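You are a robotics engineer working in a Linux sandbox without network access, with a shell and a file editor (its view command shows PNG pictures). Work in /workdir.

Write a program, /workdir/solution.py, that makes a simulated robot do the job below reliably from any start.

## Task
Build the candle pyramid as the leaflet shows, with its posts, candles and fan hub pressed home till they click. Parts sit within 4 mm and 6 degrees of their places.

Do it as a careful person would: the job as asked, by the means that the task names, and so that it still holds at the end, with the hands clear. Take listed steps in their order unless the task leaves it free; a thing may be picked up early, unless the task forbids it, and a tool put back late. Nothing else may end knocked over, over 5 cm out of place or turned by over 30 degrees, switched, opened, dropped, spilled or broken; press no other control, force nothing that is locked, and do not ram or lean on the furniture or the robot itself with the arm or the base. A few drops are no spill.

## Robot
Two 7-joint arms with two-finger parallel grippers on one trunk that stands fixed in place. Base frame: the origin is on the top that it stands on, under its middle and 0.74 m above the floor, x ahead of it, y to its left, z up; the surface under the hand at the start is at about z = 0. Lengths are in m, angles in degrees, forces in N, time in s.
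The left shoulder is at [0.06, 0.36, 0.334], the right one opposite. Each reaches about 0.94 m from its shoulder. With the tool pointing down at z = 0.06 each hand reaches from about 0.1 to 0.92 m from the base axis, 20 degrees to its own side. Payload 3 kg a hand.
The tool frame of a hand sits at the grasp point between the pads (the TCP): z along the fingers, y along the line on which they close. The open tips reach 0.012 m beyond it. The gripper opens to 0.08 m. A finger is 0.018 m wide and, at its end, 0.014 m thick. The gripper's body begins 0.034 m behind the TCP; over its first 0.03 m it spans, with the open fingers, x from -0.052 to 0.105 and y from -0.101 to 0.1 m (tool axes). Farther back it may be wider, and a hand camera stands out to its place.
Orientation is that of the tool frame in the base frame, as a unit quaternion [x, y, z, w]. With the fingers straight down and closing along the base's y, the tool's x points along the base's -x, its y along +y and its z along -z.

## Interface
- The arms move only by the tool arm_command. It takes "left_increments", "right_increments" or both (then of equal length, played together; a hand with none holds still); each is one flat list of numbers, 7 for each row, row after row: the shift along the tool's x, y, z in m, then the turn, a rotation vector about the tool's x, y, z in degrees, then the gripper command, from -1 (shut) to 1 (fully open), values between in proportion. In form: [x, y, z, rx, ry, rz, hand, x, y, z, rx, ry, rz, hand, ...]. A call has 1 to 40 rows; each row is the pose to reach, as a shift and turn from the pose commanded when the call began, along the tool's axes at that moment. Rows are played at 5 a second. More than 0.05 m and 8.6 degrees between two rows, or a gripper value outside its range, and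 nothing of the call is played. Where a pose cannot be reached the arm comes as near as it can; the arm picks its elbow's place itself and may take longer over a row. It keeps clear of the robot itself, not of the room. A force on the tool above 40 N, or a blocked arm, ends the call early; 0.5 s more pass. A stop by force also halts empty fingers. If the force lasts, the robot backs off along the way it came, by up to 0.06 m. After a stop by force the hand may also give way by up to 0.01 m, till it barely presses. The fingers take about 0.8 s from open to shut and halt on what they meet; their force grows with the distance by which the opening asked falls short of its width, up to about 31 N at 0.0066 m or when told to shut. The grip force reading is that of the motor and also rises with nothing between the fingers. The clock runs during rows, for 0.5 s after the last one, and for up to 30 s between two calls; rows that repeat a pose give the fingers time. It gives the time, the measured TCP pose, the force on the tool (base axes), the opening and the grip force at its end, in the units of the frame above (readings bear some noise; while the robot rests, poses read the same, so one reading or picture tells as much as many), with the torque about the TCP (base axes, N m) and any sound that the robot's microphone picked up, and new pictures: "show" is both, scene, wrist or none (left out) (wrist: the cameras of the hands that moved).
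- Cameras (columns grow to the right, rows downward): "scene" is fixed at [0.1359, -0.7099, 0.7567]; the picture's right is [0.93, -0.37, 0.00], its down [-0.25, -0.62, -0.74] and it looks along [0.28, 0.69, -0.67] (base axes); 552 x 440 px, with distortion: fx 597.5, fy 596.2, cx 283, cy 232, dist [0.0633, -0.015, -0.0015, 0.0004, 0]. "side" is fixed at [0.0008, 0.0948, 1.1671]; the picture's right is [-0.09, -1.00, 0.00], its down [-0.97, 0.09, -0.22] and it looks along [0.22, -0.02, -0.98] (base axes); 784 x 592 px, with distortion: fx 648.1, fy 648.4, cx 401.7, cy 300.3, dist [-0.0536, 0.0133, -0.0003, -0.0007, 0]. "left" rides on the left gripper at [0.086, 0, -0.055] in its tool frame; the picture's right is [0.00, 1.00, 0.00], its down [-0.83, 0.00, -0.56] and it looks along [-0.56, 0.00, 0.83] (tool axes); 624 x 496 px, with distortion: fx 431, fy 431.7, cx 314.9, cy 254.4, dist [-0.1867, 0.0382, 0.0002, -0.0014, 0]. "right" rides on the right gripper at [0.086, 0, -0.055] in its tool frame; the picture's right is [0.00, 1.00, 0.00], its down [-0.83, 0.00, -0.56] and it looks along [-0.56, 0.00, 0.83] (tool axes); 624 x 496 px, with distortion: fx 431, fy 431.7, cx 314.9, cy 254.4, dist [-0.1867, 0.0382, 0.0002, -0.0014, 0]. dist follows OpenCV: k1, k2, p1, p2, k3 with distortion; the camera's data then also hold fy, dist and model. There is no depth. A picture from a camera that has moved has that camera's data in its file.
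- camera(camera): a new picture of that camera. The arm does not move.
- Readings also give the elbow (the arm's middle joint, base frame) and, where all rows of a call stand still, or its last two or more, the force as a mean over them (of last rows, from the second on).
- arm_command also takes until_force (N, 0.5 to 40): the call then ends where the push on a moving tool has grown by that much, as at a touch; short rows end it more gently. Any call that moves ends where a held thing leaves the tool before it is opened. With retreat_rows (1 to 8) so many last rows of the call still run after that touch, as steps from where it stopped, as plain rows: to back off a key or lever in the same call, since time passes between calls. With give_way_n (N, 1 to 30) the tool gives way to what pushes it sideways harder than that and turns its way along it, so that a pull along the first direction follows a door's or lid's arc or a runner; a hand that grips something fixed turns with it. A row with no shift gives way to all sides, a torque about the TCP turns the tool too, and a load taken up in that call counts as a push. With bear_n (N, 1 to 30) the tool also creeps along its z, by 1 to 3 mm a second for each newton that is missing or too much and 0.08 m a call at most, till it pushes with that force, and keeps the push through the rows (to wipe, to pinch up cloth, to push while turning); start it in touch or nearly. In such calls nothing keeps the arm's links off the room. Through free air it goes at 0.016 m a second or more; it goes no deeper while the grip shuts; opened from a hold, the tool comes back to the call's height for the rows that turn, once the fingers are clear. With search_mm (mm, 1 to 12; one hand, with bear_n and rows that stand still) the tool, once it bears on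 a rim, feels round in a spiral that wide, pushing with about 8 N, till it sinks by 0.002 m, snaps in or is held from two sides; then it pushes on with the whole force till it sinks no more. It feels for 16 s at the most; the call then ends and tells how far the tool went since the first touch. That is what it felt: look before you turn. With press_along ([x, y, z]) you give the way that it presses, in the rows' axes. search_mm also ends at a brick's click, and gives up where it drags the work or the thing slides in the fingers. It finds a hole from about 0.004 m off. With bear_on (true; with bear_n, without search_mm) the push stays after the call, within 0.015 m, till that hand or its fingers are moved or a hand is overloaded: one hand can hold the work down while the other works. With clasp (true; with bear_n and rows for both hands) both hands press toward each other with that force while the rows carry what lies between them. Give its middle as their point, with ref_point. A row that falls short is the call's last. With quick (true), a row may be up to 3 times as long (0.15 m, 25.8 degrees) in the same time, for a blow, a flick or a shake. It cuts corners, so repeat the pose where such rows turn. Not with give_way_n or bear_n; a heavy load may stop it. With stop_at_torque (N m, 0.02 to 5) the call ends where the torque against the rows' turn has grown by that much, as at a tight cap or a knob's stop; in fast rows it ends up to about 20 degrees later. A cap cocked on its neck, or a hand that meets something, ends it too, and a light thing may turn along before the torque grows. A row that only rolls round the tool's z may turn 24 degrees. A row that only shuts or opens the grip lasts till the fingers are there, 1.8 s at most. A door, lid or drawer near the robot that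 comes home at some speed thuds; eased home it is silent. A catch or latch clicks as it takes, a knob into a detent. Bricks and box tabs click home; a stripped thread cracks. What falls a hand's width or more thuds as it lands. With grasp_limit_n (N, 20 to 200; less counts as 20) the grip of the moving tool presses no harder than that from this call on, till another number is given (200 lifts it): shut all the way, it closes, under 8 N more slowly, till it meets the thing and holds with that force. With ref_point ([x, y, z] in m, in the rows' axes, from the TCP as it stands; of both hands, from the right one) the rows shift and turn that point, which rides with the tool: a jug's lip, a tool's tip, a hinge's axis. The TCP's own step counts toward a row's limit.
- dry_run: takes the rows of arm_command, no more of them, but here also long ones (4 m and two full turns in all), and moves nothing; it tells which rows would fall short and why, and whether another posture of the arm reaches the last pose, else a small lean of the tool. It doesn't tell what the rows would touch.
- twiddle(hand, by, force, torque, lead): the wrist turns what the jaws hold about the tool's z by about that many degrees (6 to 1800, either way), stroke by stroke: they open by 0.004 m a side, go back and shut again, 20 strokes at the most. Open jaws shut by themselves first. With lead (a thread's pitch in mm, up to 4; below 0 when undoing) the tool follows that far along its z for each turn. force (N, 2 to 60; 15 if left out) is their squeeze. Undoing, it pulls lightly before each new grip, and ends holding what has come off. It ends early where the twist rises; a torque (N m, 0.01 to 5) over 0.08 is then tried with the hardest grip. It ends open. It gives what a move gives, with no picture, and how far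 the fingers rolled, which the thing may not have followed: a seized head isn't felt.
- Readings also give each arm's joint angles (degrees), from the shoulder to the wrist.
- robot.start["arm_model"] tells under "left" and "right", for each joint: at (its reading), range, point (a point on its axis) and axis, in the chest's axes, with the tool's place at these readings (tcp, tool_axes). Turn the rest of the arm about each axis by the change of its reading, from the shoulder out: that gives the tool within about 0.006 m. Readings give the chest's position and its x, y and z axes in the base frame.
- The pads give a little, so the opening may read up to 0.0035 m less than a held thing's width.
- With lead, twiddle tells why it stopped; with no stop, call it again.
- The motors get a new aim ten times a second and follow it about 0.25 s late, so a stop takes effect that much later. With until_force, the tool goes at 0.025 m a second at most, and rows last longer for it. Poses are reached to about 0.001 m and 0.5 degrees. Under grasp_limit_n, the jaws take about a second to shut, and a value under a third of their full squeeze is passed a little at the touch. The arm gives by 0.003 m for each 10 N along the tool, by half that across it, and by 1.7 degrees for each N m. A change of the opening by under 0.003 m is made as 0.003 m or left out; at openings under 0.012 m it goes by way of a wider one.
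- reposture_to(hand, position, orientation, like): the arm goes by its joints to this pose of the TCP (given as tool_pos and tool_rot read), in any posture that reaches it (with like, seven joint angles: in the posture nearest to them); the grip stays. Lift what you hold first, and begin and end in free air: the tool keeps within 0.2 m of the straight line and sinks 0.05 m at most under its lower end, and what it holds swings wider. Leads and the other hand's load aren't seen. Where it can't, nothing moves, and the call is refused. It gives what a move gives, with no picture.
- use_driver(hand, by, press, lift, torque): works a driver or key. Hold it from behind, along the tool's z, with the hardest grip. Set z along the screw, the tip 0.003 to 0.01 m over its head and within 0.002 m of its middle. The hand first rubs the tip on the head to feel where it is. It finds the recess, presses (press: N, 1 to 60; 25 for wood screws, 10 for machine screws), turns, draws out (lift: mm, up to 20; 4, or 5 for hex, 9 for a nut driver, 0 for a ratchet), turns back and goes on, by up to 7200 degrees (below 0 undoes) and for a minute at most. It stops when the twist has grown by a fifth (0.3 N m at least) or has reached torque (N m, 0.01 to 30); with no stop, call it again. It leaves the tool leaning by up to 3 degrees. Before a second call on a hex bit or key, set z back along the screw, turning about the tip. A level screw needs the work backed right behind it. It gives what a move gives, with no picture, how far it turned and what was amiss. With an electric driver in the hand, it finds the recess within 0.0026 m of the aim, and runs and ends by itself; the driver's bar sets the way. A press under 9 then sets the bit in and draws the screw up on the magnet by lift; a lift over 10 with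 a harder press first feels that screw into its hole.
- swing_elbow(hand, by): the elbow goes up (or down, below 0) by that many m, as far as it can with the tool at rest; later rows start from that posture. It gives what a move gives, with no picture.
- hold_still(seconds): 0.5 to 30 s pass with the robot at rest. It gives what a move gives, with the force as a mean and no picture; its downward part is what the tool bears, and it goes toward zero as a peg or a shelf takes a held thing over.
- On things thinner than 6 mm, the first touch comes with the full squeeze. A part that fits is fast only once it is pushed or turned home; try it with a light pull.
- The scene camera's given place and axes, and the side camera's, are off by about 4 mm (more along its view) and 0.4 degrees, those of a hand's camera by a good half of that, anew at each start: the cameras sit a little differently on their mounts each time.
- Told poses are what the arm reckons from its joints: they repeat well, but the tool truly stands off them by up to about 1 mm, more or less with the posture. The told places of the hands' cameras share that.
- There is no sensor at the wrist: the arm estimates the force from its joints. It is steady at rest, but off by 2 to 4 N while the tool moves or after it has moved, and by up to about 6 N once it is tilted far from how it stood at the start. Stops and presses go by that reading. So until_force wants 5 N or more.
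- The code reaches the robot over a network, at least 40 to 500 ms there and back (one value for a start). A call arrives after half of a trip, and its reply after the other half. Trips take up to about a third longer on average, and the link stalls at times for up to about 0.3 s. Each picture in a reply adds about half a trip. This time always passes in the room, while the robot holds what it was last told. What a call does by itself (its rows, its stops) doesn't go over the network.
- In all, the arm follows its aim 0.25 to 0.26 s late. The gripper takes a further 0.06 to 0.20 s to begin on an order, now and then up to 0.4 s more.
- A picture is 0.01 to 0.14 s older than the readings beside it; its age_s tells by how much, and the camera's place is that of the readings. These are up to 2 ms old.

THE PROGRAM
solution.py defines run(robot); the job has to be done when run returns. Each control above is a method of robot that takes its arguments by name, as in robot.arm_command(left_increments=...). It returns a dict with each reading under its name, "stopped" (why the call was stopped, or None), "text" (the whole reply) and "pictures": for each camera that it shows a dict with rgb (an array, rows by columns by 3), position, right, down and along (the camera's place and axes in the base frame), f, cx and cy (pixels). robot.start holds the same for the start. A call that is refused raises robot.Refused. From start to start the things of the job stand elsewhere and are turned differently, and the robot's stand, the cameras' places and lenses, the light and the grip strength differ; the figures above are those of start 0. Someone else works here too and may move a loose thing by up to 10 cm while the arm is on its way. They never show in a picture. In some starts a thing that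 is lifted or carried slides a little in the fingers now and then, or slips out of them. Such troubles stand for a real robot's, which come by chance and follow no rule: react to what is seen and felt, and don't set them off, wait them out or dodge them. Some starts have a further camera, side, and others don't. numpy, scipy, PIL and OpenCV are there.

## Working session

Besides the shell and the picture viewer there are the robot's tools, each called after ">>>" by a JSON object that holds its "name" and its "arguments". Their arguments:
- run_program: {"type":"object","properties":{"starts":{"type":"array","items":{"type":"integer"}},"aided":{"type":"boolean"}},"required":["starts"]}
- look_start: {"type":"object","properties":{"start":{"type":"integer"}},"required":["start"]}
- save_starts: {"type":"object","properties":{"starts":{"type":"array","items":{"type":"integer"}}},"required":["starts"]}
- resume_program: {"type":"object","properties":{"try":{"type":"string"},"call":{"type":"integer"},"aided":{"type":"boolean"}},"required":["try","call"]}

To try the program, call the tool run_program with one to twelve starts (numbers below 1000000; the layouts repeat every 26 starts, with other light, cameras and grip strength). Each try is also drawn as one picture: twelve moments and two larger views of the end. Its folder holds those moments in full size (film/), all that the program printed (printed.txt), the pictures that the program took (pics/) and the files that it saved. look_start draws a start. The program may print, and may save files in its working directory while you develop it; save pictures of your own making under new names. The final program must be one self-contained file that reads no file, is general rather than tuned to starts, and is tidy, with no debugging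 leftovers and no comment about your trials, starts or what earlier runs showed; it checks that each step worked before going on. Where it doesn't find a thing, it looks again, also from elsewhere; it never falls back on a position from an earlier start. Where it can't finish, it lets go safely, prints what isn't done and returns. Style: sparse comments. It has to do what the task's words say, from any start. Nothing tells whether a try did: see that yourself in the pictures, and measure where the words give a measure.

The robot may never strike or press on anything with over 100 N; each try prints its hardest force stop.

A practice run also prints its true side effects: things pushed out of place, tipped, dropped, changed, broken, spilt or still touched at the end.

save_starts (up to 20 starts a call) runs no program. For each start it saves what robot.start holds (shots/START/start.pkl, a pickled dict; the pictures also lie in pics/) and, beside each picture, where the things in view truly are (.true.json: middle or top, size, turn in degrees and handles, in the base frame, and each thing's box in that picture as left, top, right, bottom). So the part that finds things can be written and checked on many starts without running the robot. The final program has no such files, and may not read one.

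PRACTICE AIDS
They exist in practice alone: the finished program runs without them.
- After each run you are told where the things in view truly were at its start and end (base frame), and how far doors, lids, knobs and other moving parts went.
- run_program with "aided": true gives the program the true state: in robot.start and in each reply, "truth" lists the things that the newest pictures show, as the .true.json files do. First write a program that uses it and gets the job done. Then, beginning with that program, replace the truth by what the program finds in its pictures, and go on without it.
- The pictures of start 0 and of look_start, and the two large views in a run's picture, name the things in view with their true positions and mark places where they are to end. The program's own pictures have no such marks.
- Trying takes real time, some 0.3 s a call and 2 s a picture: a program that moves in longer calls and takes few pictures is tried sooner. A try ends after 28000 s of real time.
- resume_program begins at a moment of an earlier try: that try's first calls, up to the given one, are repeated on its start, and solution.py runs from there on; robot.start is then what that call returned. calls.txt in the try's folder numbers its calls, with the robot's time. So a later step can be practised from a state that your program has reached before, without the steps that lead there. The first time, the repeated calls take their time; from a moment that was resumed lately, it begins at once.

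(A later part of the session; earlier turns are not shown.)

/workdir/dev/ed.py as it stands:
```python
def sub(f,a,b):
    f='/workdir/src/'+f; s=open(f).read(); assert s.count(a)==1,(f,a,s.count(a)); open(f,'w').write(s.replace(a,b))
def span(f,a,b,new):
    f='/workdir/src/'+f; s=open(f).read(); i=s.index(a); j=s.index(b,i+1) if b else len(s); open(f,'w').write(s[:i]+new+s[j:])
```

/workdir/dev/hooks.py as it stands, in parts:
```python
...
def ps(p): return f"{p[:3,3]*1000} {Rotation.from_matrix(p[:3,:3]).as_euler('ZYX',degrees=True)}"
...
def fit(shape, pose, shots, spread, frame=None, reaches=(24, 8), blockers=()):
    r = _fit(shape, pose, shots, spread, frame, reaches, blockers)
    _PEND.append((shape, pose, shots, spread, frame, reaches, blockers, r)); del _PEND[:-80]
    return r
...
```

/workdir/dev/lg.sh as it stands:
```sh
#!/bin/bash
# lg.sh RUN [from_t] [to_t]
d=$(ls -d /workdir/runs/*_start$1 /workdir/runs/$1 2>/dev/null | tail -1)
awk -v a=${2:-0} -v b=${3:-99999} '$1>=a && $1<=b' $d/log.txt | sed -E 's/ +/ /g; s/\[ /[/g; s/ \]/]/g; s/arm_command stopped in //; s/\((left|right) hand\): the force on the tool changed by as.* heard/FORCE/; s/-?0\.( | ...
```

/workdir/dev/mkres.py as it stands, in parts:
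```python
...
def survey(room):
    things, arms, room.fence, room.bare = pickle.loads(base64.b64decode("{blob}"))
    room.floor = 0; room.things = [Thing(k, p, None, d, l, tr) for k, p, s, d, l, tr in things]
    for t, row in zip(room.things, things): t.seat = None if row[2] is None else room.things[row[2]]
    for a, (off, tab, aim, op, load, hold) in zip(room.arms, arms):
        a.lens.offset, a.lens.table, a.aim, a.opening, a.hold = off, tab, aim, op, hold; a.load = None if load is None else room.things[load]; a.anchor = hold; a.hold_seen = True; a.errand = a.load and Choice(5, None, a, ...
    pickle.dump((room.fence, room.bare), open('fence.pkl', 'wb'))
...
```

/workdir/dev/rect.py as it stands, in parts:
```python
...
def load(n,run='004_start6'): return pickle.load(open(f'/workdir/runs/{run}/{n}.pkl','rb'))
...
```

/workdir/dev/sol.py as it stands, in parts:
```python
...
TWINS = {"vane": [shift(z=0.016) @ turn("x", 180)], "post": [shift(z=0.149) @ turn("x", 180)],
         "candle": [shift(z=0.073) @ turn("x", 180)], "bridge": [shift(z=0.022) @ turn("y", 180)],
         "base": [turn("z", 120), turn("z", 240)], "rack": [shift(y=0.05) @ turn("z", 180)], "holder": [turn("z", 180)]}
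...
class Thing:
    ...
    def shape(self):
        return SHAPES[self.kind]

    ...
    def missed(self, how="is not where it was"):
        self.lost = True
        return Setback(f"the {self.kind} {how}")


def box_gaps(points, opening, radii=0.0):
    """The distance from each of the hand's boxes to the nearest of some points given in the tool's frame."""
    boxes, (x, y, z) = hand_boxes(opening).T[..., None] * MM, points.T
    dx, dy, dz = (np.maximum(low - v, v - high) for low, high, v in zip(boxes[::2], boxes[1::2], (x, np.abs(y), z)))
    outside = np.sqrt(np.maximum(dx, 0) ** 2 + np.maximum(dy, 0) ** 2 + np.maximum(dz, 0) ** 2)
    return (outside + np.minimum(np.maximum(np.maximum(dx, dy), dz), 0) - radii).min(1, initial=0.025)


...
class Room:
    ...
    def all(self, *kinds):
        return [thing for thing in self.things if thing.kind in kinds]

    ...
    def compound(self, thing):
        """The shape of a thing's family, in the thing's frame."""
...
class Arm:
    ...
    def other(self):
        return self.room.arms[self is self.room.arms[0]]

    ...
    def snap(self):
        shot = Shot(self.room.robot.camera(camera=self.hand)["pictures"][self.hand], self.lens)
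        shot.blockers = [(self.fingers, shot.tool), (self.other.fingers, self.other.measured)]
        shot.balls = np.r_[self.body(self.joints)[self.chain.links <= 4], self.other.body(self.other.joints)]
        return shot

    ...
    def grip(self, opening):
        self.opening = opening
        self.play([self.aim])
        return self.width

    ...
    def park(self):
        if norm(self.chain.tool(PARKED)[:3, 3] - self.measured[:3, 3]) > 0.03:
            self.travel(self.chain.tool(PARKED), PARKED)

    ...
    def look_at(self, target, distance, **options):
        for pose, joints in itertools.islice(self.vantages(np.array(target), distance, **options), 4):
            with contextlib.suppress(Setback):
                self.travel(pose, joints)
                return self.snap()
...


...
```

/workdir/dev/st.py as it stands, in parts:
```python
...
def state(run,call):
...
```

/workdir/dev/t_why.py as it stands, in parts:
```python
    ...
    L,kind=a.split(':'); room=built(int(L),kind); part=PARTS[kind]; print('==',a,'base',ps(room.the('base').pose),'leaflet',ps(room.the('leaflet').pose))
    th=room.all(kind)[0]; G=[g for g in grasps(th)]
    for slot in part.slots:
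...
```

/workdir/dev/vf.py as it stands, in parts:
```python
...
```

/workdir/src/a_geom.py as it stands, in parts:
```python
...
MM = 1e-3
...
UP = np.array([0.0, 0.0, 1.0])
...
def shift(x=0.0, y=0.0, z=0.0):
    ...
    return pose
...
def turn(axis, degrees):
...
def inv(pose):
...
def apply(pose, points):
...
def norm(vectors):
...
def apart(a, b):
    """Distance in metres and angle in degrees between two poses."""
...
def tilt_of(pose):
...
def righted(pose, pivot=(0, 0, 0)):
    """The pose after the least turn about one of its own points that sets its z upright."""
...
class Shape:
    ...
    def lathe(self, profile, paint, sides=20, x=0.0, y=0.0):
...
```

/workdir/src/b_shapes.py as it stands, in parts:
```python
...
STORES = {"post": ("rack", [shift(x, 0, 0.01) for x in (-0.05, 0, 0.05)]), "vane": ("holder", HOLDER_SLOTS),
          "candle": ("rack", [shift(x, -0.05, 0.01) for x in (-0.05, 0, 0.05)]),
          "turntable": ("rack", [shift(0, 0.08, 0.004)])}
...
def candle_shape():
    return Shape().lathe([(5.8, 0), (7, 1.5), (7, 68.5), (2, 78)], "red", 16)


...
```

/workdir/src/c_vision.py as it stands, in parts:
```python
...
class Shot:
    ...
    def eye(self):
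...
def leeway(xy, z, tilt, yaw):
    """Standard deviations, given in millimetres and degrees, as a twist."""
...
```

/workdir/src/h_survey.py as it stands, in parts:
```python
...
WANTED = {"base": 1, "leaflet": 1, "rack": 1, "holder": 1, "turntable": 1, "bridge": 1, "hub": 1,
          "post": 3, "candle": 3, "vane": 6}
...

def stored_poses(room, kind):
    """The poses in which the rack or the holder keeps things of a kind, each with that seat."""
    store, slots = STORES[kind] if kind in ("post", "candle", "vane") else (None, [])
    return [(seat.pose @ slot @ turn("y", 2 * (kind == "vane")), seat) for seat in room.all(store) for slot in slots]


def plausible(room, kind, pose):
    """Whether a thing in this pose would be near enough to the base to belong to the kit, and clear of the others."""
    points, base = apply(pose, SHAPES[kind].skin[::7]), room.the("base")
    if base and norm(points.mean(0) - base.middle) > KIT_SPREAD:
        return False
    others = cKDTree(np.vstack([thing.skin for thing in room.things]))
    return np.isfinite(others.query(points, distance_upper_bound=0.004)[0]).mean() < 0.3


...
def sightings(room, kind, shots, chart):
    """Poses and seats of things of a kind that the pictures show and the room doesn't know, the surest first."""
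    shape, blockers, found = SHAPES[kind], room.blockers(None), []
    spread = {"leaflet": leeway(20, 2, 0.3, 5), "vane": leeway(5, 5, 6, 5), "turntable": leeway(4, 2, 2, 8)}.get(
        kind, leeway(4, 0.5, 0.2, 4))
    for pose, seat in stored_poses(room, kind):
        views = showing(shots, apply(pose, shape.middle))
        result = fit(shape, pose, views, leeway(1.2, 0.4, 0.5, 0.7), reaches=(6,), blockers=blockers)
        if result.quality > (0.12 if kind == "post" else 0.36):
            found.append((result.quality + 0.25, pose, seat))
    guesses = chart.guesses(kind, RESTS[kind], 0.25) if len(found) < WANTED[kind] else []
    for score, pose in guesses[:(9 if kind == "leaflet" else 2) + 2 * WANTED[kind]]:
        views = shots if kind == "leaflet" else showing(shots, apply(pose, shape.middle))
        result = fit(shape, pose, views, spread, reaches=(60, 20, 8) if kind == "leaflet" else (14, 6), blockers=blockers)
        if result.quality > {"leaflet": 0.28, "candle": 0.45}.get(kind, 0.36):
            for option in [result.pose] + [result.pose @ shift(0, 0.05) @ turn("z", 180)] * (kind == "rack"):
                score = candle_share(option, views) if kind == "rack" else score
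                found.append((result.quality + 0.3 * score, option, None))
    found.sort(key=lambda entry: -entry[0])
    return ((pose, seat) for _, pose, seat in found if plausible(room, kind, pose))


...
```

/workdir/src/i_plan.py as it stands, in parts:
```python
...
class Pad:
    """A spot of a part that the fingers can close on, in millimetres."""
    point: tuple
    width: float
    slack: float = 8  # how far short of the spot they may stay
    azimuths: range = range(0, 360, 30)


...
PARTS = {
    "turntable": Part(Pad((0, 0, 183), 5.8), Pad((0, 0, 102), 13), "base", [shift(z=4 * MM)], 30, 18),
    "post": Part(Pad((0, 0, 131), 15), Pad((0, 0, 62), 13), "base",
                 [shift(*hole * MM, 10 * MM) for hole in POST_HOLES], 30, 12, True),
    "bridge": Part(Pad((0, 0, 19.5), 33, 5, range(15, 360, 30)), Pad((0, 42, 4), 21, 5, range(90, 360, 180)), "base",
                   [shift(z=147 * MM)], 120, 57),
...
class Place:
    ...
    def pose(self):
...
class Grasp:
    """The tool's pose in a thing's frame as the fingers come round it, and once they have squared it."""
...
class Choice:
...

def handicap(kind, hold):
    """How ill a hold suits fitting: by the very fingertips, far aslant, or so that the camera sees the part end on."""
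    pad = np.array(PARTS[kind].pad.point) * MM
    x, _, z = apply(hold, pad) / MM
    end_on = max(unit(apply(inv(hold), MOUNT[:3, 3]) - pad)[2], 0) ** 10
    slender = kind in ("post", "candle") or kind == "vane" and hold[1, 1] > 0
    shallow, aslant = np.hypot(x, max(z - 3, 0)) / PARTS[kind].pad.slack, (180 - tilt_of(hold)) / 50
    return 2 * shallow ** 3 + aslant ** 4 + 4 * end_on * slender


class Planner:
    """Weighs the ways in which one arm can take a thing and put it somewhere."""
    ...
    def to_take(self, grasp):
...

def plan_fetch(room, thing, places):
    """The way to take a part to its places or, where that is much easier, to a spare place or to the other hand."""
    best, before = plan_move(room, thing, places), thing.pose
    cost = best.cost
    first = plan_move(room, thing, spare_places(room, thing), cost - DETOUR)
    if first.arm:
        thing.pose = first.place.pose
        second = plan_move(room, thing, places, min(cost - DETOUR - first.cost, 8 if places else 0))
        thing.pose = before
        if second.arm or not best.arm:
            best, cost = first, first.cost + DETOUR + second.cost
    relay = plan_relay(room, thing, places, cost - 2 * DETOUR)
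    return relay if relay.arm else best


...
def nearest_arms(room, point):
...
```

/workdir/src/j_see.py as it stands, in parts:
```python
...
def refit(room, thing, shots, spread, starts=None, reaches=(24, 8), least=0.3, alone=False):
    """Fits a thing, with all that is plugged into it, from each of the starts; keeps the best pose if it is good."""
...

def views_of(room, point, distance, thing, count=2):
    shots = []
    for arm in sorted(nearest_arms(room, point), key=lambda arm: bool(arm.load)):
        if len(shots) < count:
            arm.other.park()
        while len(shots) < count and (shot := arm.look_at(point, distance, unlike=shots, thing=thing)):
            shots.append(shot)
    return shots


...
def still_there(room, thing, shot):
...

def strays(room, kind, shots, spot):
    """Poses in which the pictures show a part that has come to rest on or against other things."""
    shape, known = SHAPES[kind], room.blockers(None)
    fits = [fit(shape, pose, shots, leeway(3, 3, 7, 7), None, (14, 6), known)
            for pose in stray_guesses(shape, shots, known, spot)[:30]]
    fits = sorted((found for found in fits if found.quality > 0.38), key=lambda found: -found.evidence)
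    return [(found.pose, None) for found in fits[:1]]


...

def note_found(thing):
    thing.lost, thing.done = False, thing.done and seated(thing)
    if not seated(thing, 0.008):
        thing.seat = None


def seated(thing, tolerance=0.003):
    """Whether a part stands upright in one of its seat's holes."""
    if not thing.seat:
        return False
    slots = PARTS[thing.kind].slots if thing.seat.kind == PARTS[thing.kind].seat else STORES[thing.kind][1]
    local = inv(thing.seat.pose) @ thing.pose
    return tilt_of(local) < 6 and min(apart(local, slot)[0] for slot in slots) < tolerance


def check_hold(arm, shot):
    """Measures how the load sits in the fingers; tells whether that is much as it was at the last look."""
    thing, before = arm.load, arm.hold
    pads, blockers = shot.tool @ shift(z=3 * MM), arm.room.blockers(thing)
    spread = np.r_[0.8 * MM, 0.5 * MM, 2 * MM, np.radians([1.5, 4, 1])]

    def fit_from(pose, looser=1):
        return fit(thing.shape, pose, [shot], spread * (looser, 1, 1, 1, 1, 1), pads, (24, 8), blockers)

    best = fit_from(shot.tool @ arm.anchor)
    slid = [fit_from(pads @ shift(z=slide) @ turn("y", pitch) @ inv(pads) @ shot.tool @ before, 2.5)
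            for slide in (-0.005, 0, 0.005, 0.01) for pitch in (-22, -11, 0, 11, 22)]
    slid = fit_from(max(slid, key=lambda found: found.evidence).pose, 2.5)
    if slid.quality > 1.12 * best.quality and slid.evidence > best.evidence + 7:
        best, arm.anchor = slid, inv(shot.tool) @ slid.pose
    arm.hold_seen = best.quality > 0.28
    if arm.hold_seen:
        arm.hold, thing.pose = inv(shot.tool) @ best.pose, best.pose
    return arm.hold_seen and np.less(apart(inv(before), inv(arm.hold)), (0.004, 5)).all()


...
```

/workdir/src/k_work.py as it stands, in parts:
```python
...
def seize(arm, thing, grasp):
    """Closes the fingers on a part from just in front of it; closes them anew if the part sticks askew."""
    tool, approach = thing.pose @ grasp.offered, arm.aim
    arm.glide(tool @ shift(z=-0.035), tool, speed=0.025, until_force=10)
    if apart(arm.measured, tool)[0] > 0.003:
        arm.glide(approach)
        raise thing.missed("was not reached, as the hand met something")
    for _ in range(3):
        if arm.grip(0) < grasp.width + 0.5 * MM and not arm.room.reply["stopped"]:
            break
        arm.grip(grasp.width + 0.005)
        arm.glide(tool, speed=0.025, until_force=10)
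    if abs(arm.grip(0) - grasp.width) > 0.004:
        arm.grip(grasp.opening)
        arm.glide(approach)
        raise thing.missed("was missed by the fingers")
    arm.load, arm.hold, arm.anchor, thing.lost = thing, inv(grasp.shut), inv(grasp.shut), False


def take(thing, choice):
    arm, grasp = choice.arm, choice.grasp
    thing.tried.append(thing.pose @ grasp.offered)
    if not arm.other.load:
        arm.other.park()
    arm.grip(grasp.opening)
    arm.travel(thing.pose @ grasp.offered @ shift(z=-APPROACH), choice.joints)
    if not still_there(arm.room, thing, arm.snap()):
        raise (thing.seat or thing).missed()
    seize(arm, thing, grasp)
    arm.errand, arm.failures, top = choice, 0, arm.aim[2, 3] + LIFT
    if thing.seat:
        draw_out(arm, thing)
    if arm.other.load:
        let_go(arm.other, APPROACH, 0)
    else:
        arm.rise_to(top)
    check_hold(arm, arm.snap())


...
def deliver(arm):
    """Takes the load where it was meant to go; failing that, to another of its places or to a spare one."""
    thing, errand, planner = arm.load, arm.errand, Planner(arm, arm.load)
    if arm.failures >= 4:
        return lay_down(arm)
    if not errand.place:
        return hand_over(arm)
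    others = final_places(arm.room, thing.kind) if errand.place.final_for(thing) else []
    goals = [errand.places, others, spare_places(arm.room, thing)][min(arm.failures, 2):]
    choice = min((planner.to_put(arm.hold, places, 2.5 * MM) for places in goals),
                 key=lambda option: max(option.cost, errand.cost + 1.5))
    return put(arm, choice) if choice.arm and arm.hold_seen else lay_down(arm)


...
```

View /workdir/v/m.png

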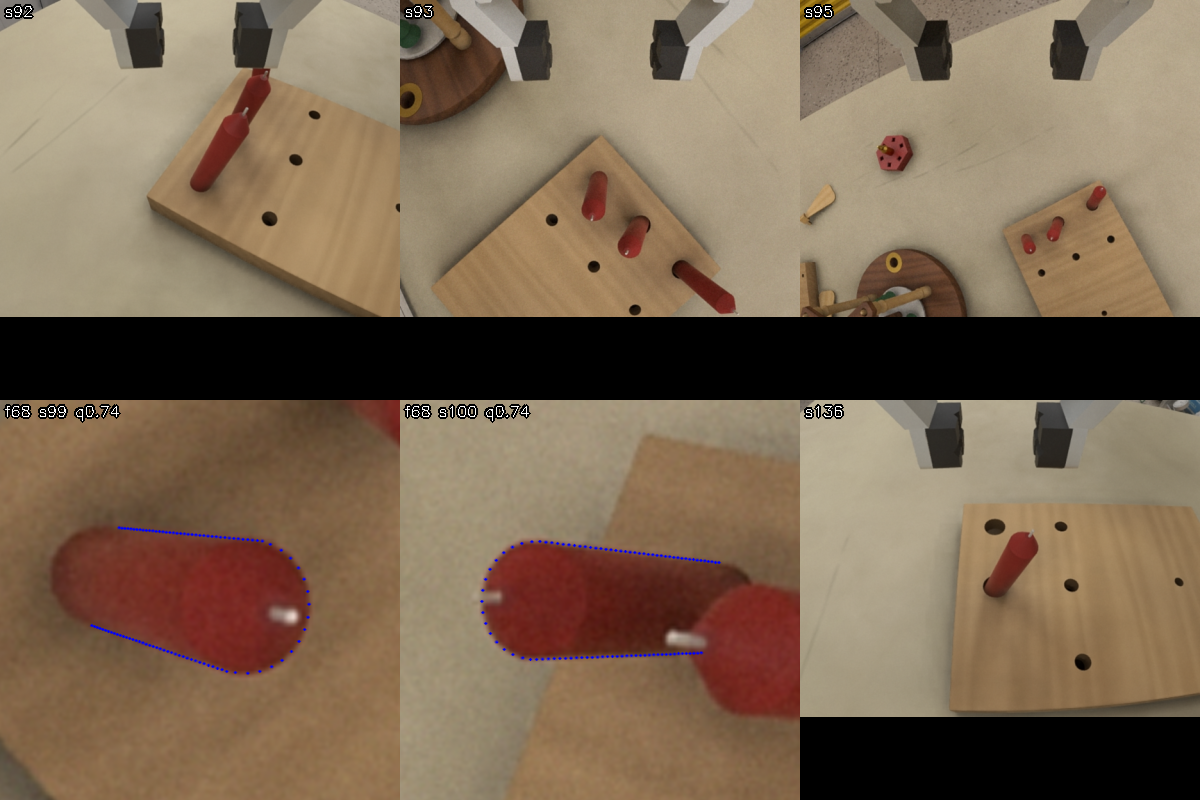

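```bash
cd /workdir && dev/lg.sh 024_start8 347 560 | grep -v " off \| hold \|check_" | cut -c1-140 | sed -E 's/res .*//' | tr '\n' ';' | sed -E 's/; ([0-9.]+ c[0-9]+) snap/ s/g' | tr ';' '\n'; cd dev; cat > tmp_a.py <<'E'
from viz import *
import collections
Q=collections.defaultdict(list)
for f in sorted(glob.glob('/workdir/runs/02[024]*/fits.pkl')):
    run=f.split('/')[-2]
    for k,d in enumerate(pickle.load(open(f,'rb'))):
        if d['who']=='inspect' and d['kind'] in('post','candle') and d['q']>.3: print(run,k,d['kind'],'tilt %.0f'%tilt_of(d['out']),['%.2f'%a[0] for a in d['all']])
        if d['who']=='still_there': Q[d['kind'],d['frame'] is not None].append(d['q'])
for k,v in Q.items(): print(k,len(v),np.sort(v)[:8],np.median(v).round(2))
E
python tmp_a.py
```

```text
 347.3 c146 SETBACK the post slipped out of the fingers
 347.3 c146 find_again FIND post [411.3 154.3 211.6] [-57.8 -4.4 0.2] s 45 l  s 46 l 
 358.4 c152 f20 inspect post [45, 46] q0.07 REJECTED d [-5.2 -16.1 -0.9 -2.5 1. 0.2] -> [394.9 150.1 210.3] [-57.6 -3.4 -2.3] s 47 l  s 48 l  s 49 l  s 50 l  s 51 l  s 52 l 
 389.9 c168 f21 inspect post [51, 52] q0.56 d [0.2 1. 0.3 0.3 0.3 1.9] -> [407.6 130 29.] [46. 36.8 -90.2] s 53 l  s 54 l 
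 399.5 c172 f22 inspect post [53, 54] q0.56 d [0 -0.2 -0.1 0.1 -0.1 1.6] -> [407.8 130.1 29.1] [46.1 38.5 -90.1]
 399.5 c172 SETBACK no grasp takes the post to its place s 55 l  s 56 l 
 413.3 c176 f23 inspect post [55, 56] q0.58 d [0 0.2 0.1 0 0 1.7] -> [407.6 130.1 29.] [46.1 40.2 -90.1]
 413.3 c176 SETBACK no grasp takes the post to its place
 413.3 c176 take TAKE post right cost 0.6 grasp [0 0 134.] [-30 0 180] open 27 to base s 57 r 
 434.4 c181 f24 still_there rack [57] q0.40 d [1. 0.3 0.3 0 0.1 -0.3] -> [374.5 245. 0.5] [-85.8 0 0]
 434.4 c181 f25 still_there post [57] q0.36 d [0 0 0 0.1 0.1 0.1] -> [374.5 245. 10.6] [-85.7 0.1 0.1] s 58 r 
 450.7 c187 put PUT post cost 0.5 [412.9 -1.2 10.2] [23.5 0 0] s 59 r  s 60 r 
 475.5 c196 ! row 9 FORCE snap F [0.3, -1.5, -0.1] z 0.142
 475.5 c196 TEXT 1.0]] heard: snap stops so far: 1, the hardest at 40 N stopped in row 9 (right hand): the force on the tool changed by as m s 61 r 
 481.4 c199 take TAKE post right cost 1.2 grasp [0 0 134.] [30 0 180] open 27 to base s 62 r 
 489.5 c202 f33 still_there rack [62] q0.38 d [0.5 -0.2 -0.1 -0.2 -0.1 0.2] -> [374.3 244.5 0.4] [-85.5 -0.1 -0.2]
 489.5 c202 f34 still_there post [62] q0.18 REJECTED d [0 0 0 -0.1 -0.2 -0.1] -> [378.2 194.6 10.5] [-85.6 -0.2 -0.3]
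 498.2 c207 SETBACK the post was missed by the fingers
 498.2 c207 find_again FIND post [378.2 194.6 10.5] [-85.5 -0.1 -0.2] s 63 l  s 64 l 
 509.8 c213 f35 inspect post [63, 64] q0.08 REJECTED d [-2. -0.3 149.6 -177.3 -0.1 4.7] -> [378.2 196.8 160.1] [-85.4 3. -177.5] s 65 l  s 66 l  s 67 l  s 68 l  s 69 l  s 70 l  s 71 l 
024_start30 20 post tilt 90 ['0.67', '0.73']
024_start30 21 post tilt 90 ['0.70', '0.64']
024_start30 68 candle tilt 163 ['0.73', '0.74']
024_start30 69 candle tilt 163 ['0.70', '0.68']
024_start30 76 candle tilt 90 ['0.72', '0.85']
024_start30 80 candle tilt 168 ['0.71', '0.71']
024_start30 81 candle tilt 167 ['0.75', '0.72']
024_start30 98 candle tilt 15 ['0.75', '0.72']
024_start30 99 candle tilt 15 ['0.74', '0.72']
024_start30 117 candle tilt 90 ['0.87', '0.73']
024_start78 21 post tilt 0 ['0.49', '0.43']
024_start78 22 post tilt 0 ['0.48', '0.43']
024_start78 71 candle tilt 90 ['0.81', '0.72']
024_start78 72 candle tilt 90 ['0.84', '0.72']
024_start78 73 candle tilt 90 ['0.85', '0.72']
024_start8 21 post tilt 90 ['0.56', '0.51']
024_start8 22 post tilt 90 ['0.56', '0.51']
024_start8 23 post tilt 90 ['0.58', '0.53']
024_start87 18 post tilt 0 ['0.46', '0.39']
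024_start87 19 post tilt 0 ['0.33', '0.29']
024_start87 20 post tilt 0 ['0.47', '0.40']
024_start87 21 post tilt 0 ['0.33', '0.29']
024_start87 22 post tilt 0 ['0.38', '0.33']
024_start87 23 post tilt 0 ['0.40', '0.34']
024_start87 68 candle tilt 90 ['0.78', '0.71']
024_start87 69 candle tilt 90 ['0.84', '0.73']
024_start87 70 candle tilt 90 ['0.83', '0.72']
024_start87 89 candle tilt 89 ['0.82', '0.71']
024_start87 90 candle tilt 89 ['0.80', '0.70']
024_start87 91 candle tilt 90 ['0.79', '0.73']
024_start87 92 candle tilt 89 ['0.74', '0.71']
024_start87 93 candle tilt 89 ['0.75', '0.66']
024_start87 94 candle tilt 90 ['0.82', '0.72']
024_start87 95 candle tilt 90 ['0.81', '0.73']
024_start87 96 candle tilt 90 ['0.79', '0.71']
024_start87 97 candle tilt 90 ['0.82', '0.70']
024_start87 98 candle tilt 90 ['0.79', '0.70']
024_start87 99 candle tilt 90 ['0.82', '0.72']
024_start87 100 candle tilt 90 ['0.82', '0.73']
024_start87 101 candle tilt 90 ['0.82', '0.72']
024_start87 102 candle tilt 90 ['0.76', '0.74']
024_start87 103 candle tilt 90 ['0.81', '0.73']
024_start87 104 candle tilt 89 ['0.79', '0.74']
024_start87 105 candle tilt 90 ['0.83', '0.72']
('turntable', False) 22 [0.38 0.5  0.51 0.62 0.65 0.66 0.66 0.66] 0.69
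('rack', False) 76 [0.25 0.33 0.38 0.4  0.47 0.47 0.48 0.48] 0.64
('post', True) 39 [0.18 0.35 0.36 0.38 0.39 0.42 0.43 0.43] 0.46
('bridge', False) 16 [0.62 0.63 0.63 0.63 0.63 0.65 0.66 0.66] 0.66
('candle', True) 46 [0.02 0.03 0.03 0.58 0.6  0.62 0.63 0.64] 0.71
('hub', False) 10 [0.73 0.73 0.73 0.74 0.74 0.74 0.76 0.77] 0.74
('vane', False) 65 [0.57 0.57 0.58 0.58 0.58 0.6  0.6  0.6 ] 0.69
('holder', False) 2 [0.6  0.64] 0.62
('vane', True) 2 [0.63 0.63] 0.63
('post', False) 4 [0.46 0.53 0.6  0.66] 0.57
('candle', False) 9 [0.65 0.71 0.71 0.72 0.78 0.79 0.79 0.82] 0.78
('base', False) 9 [0.55 0.55 0.56 0.57 0.6  0.61 0.66 0.67] 0.6
```

```bash
cd /workdir && python dev/vf.py 024_start8 s53 s62 s63 s66 r024_start87 19 70
```

```text
(no output)
```

View /workdir/v/m.png

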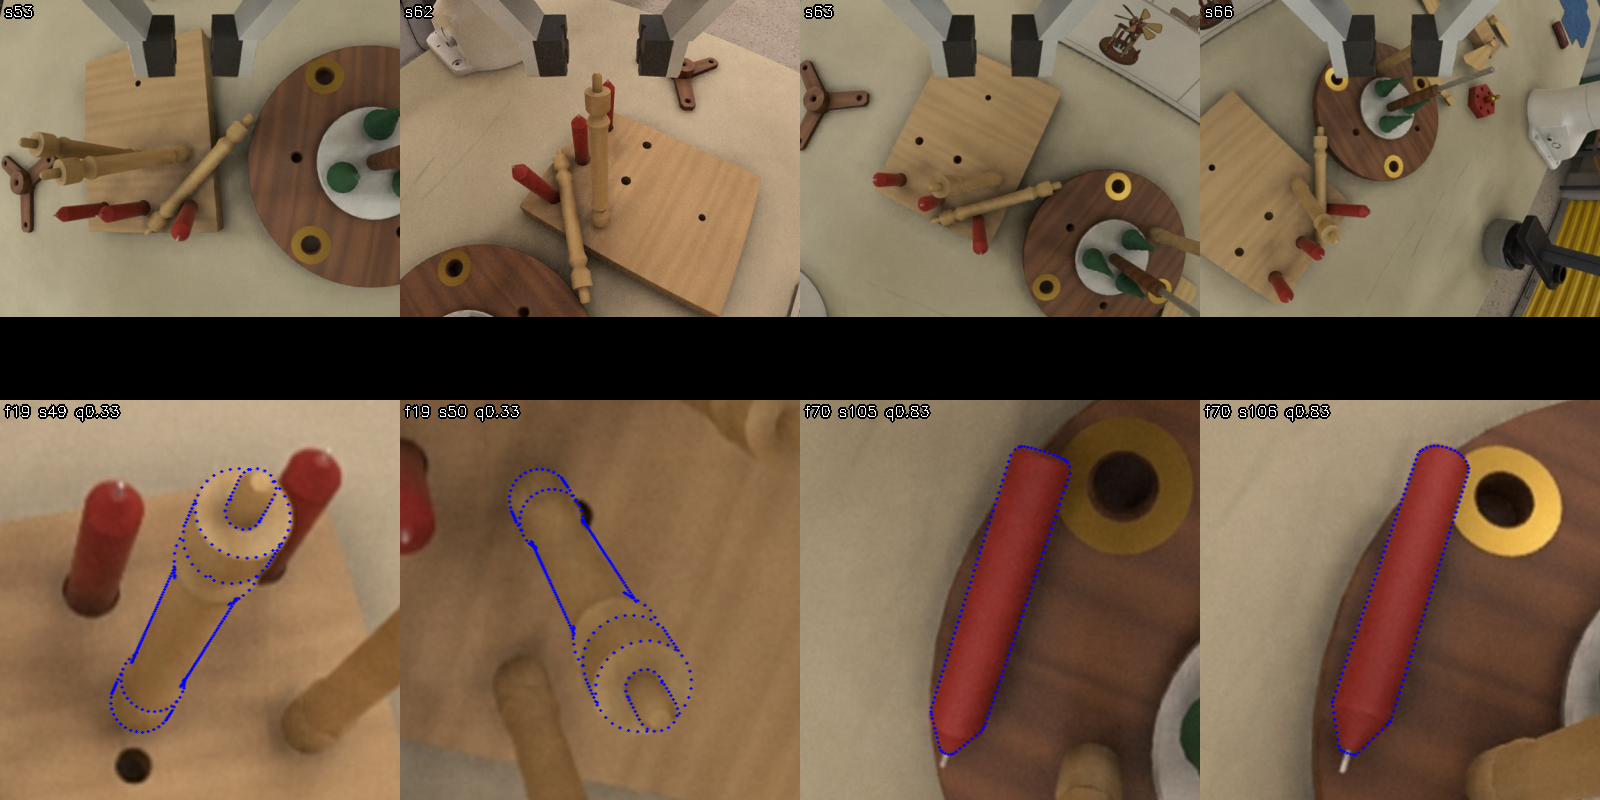

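```bash
cd /workdir/dev && python - <<'E'
from ed import *
sub('b_shapes.py','(7, 68.5), (2, 78)], "red", 16)','(7, 68.5), (2, 78)], "red", 16).lathe([(0.8, 78), (0.8, 82.5)], "any", 6)')
span('h_survey.py','def stored_poses','def plausible','''def leanings(pose):
    """Poses of a part that stands loosely in a hole: upright, and leaning every way."""
    leans = [(0, 0)] + [(way, tilt) for tilt in (7, 15) for way in range(0, 360, 450 // tilt)]
    return [pose @ shift(z=0.006) @ turn("ZYZ", (way, tilt, -way)) @ shift(z=-0.006) for way, tilt in leans]


def stored_poses(room, kind):
    """The poses in which the rack or the holder keeps things of a kind, each with that seat."""
    store, slots = STORES[kind] if kind in ("post", "candle", "vane") else (None, [])
    return [(seat.pose @ slot @ turn("y", 2 * (kind == "vane")), seat) for seat in room.all(store) for slot in slots]


''')
span('h_survey.py','        result = fit(shape, pose, views, leeway(1.2','    guesses = chart','''        for k, start in enumerate(leanings(pose) if kind != "vane" and plausible(room, kind, pose) else [pose]):
            result = fit(shape, start, views, leeway(1.2, 0.4, 3 if k else 0.5, 0.7), pose, (12, 6)[k == 0:], blockers)
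            if result.quality > (0.12 + 0.15 * (k > 0) if kind == "post" else 0.36):
                found.append((result.quality + 0.25, result.pose if k else pose, seat))
            if result.quality > (0.27 if kind == "post" else 0.5):
                break
''')
sub('h_survey.py','if len(found) < WANTED[kind] else []','if len(found) < WANTED[kind] or room.floor == 0 else []')
span('j_see.py','def views_of','def strays','''def views_of(room, point, distance, thing, count=2, **options):
    shots = []
    for arm in sorted(nearest_arms(room, point), key=lambda arm: bool(arm.load)):
        if len(shots) < count:
            arm.other.park()
        while len(shots) < count and (shot := arm.look_at(point, distance, unlike=shots, thing=thing, **options)):
            shots.append(shot)
    return shots


def inspect(room, thing):
    """Takes a close look at a thing; tells whether it is where it was thought to be."""
    standing = thing.kind in ("post", "candle") and abs(thing.pose[2, 2]) > 0.8
    shots = views_of(room, thing.middle, 0.12 + 1.7 * room.compound(thing).radius, thing,
                     slants=(35, 50) if standing else (0, 20, 35))
    if standing and thing.seat and thing.seat.kind == "rack":
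        return refit(room, thing, shots, leeway(1.5, 0.7, 3, 1), leanings(righted(thing.pose, UP * 0.006)), least=0.27)
    starts = [thing.pose @ twin for twin in (np.eye(4), *TWINS.get(thing.kind, ()))]
    return refit(room, thing, shots, leeway(4, 3, 5, 4), starts, least=0.33 if thing.kind == "post" else 0.38)


def check_there(room, thing, shot):
    """Makes sure that a part still is where the hand is about to take it, and measures it once more."""
    if thing.seat and not refit(room, thing.seat, [shot], leeway(2.5, 0.7, 0.15, 1), least=0.25):
        raise thing.seat.missed()
    aloft = any(arm.load for arm in room.arms)
    spread = leeway(0.7, 0.2, 1, 1) if thing.seat else leeway(1.5, 1.5, 1, 1) if aloft else leeway(2, 0.7, 0.5, 1.5)
    if not refit(room, thing, [shot], spread, least=0.26 if thing.kind == "post" else 0.35):
        raise thing.missed()


''')
sub('k_work.py','''    if not still_there(arm.room, thing, arm.snap()):
        raise (thing.seat or thing).missed()
''','''    check_there(arm.room, thing, arm.snap())
''')
span('j_see.py','def note_found','def check_hold','''def note_found(thing):
    thing.lost, thing.done = False, thing.done and seated(thing)
    if not seated(thing, 0.008, 22):
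        thing.seat = None


def seated(thing, distance=0.003, tilt=6):
    """Whether a part stands in one of its seat's holes."""
    if not thing.seat:
        return False
    slots = PARTS[thing.kind].slots if thing.seat.kind == PARTS[thing.kind].seat else STORES[thing.kind][1]
    local = inv(thing.seat.pose) @ thing.pose
    return tilt_of(local) < tilt and min(apart(local, slot)[0] for slot in slots) < distance


''')
sub('i_plan.py','''    width: float
    opening: float
''','''    width: float
    opening: float
    rough: bool = False
''')
sub('i_plan.py','''def handicap(''','''def pinches(thing):
    """Rough grasps anywhere on a part, good enough to lift it out of a tight spot; the surest first."""
    rng, skin, found = np.random.default_rng(len(thing.tried)), thing.skin, []
    for point, angles in zip(rng.choice(skin, 9000), rng.uniform((0, -35, 120), (360, 35, 240), (9000, 3))):
        tool = shift(*point) @ turn("ZXY", angles) @ shift(z=rng.uniform(-0.008, 0))
        x, y, z = apply(inv(tool), skin).T
        gripped = (np.abs(x) < 0.009) & (z < 0.0115)
        upper, front, back = (y[gripped & half] for half in (z < 0.009, x > 0, x < 0))
        if len(front) and len(back) and np.ptp(y[gripped]) < min(np.ptp(upper) + MM, 0.068):
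            width, askew = np.ptp(y[gripped]), abs(front.max() - back.max()) + abs(front.min() - back.min())
            tool = inv(thing.pose) @ tool @ shift(y=y[gripped].min() + width / 2)
            cost = askew / 0.004 + norm(tool[:3, 3] - thing.shape.middle) / 0.025 + abs(angles[1]) / 30
            if askew < 0.022 and box_gaps(apply(inv(tool), thing.shape.skin), width + 0.008).min() > 0:
                found.append(Grasp(cost, tool, tool, width, width + 0.008, rough=True))
    return sorted(found, key=lambda grasp: grasp.cost)


def handicap(''')
sub('i_plan.py','''def plan_fetch(''','''def plan_rescue(room, thing):
    """The surest way to get hold of a part at all."""
    best = Choice()
    for grasp, planner in itertools.product(pinches(thing), [Planner(arm, thing) for arm in room.arms]):
        if grasp.cost < best.cost:
            taking, joints = planner.to_take(grasp)
            best = Choice(grasp.cost + taking, joints, planner.arm, grasp) if grasp.cost + taking < best.cost else best
    return best


def plan_fetch(''')
sub('i_plan.py','    return relay if relay.arm else best\n','    return relay if relay.arm else best if best.arm else plan_rescue(room, thing)\n')
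sub('k_work.py','    if abs(arm.grip(0) - grasp.width) > 0.004:','    if not (MM if grasp.rough else grasp.width - 0.004) < arm.grip(0) < grasp.width + 0.004:')
sub('k_work.py','    if arm.failures >= 4:\n','    if arm.failures >= 4 or errand.grasp.rough:\n')
E
sed -i 's/Choice(5, None, a, None,/Choice(5, None, a, Grasp(0,0,0,0,0),/' mkres.py; sed -i 's/grasps(th)/grasps(th,part.pad)/g' t_why.py; cd ..; python build.py dev/hooks.py; python dev/lint.py; cd dev; cat > tmp_a.py <<'E'
from st import *
for run,c,kind in (('024_start87',440,'candle'),('024_start8',173,'post'),('024_start30',57,'vane')):
    room=state(run,c); th=max((t for t in room.all(kind) if not t.done and not t.seat),key=lambda t:len(t.tried))
    t=time.time(); ch=plan_rescue(room,th); print(run,ps(th.pose),len(pinches(th)),ch.cost,ch.arm and (ch.arm.hand,ch.grasp.cost,ps(ch.grasp.shut),ch.grasp.opening),time.time()-t)
E
python tmp_a.py; python t_why.py 4:vane | grep -v hole
```

```text
unused ['_NAMES', 'traceback'] long []
024_start87 [ 693.29 -100.4    28.4 ] ypr [ 10.97  38.63 -89.95] 3981 4.3638788244636615 ('left', np.float64(2.5157943573689425), '[-1.36 -9.54 75.25] ypr [-170.81   56.45  124.35]', np.float64(0.022290853192573727)) 7.6707048416137695
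024_start8 [407.78 130.07  29.14] ypr [ 46.08  38.45 -90.07] 3629 5.5433184757187215 ('left', np.float64(4.869699710266716), '[ -6.68 -10.37  18.  ] ypr [-153.24  -39.53   41.94]', np.float64(0.027734981781296984)) 5.736534833908081
024_start30 [407.96 264.75  11.45] ypr [  0.33  10.77 -29.28] 2944 3.257029416202386 ('left', np.float64(2.540480929130423), '[ 1.9  -0.71 22.44] ypr [ 67.32  -6.66 178.54]', np.float64(0.026479539132269074)) 6.746772050857544
== 4:vane base [448.71  75.83  -0.54] ypr [90.11  0.06 -0.26] leaflet [308.37 -90.34   1.58] ypr [84.22  0.08  0.1 ]
part [334.58 286.25  11.75] ypr [162.   10.8 -30. ]  l 2.6 (g 2.3) r 2.3 (g 1.8)
part [408.3  263.86  11.75] ypr [ -0.   10.8 -30. ]  l 6.0 (g 1.0) r 7.4 (g 1.5)
part [462.   466.32  11.75] ypr [172.   10.8 -30. ]  l 0.7 (g 0.0) r inf (g 0.0)
part [581.81 397.54  11.75] ypr [  5.   10.8 -30. ]  l 0.3 (g 0.0) r inf (g 0.0)
part [342.11 447.73  11.75] ypr [-94.   10.8 -30. ]  l 2.0 (g 0.7) r 7.3 (g 1.3)
part [646.04 301.36  11.75] ypr [-59.   10.8 -30. ]  l 0.3 (g 0.3) r inf (g 0.0)
```

```bash
cd /workdir && wc -l src/*.py && ls runs | tail -12
```

```text
  208 src/a_geom.py
  111 src/b_shapes.py
  257 src/c_vision.py
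  120 src/d_search.py
  108 src/e_chain.py
  118 src/f_room.py
  210 src/g_arm.py
  145 src/h_survey.py
  346 src/i_plan.py
  146 src/j_see.py
  245 src/k_work.py
 2014 total
020_start94
021_start82
022_start104
022_start114
022_start120
022_start127
023_start27
023_start53
024_start30
024_start78
024_start8
024_start87
```

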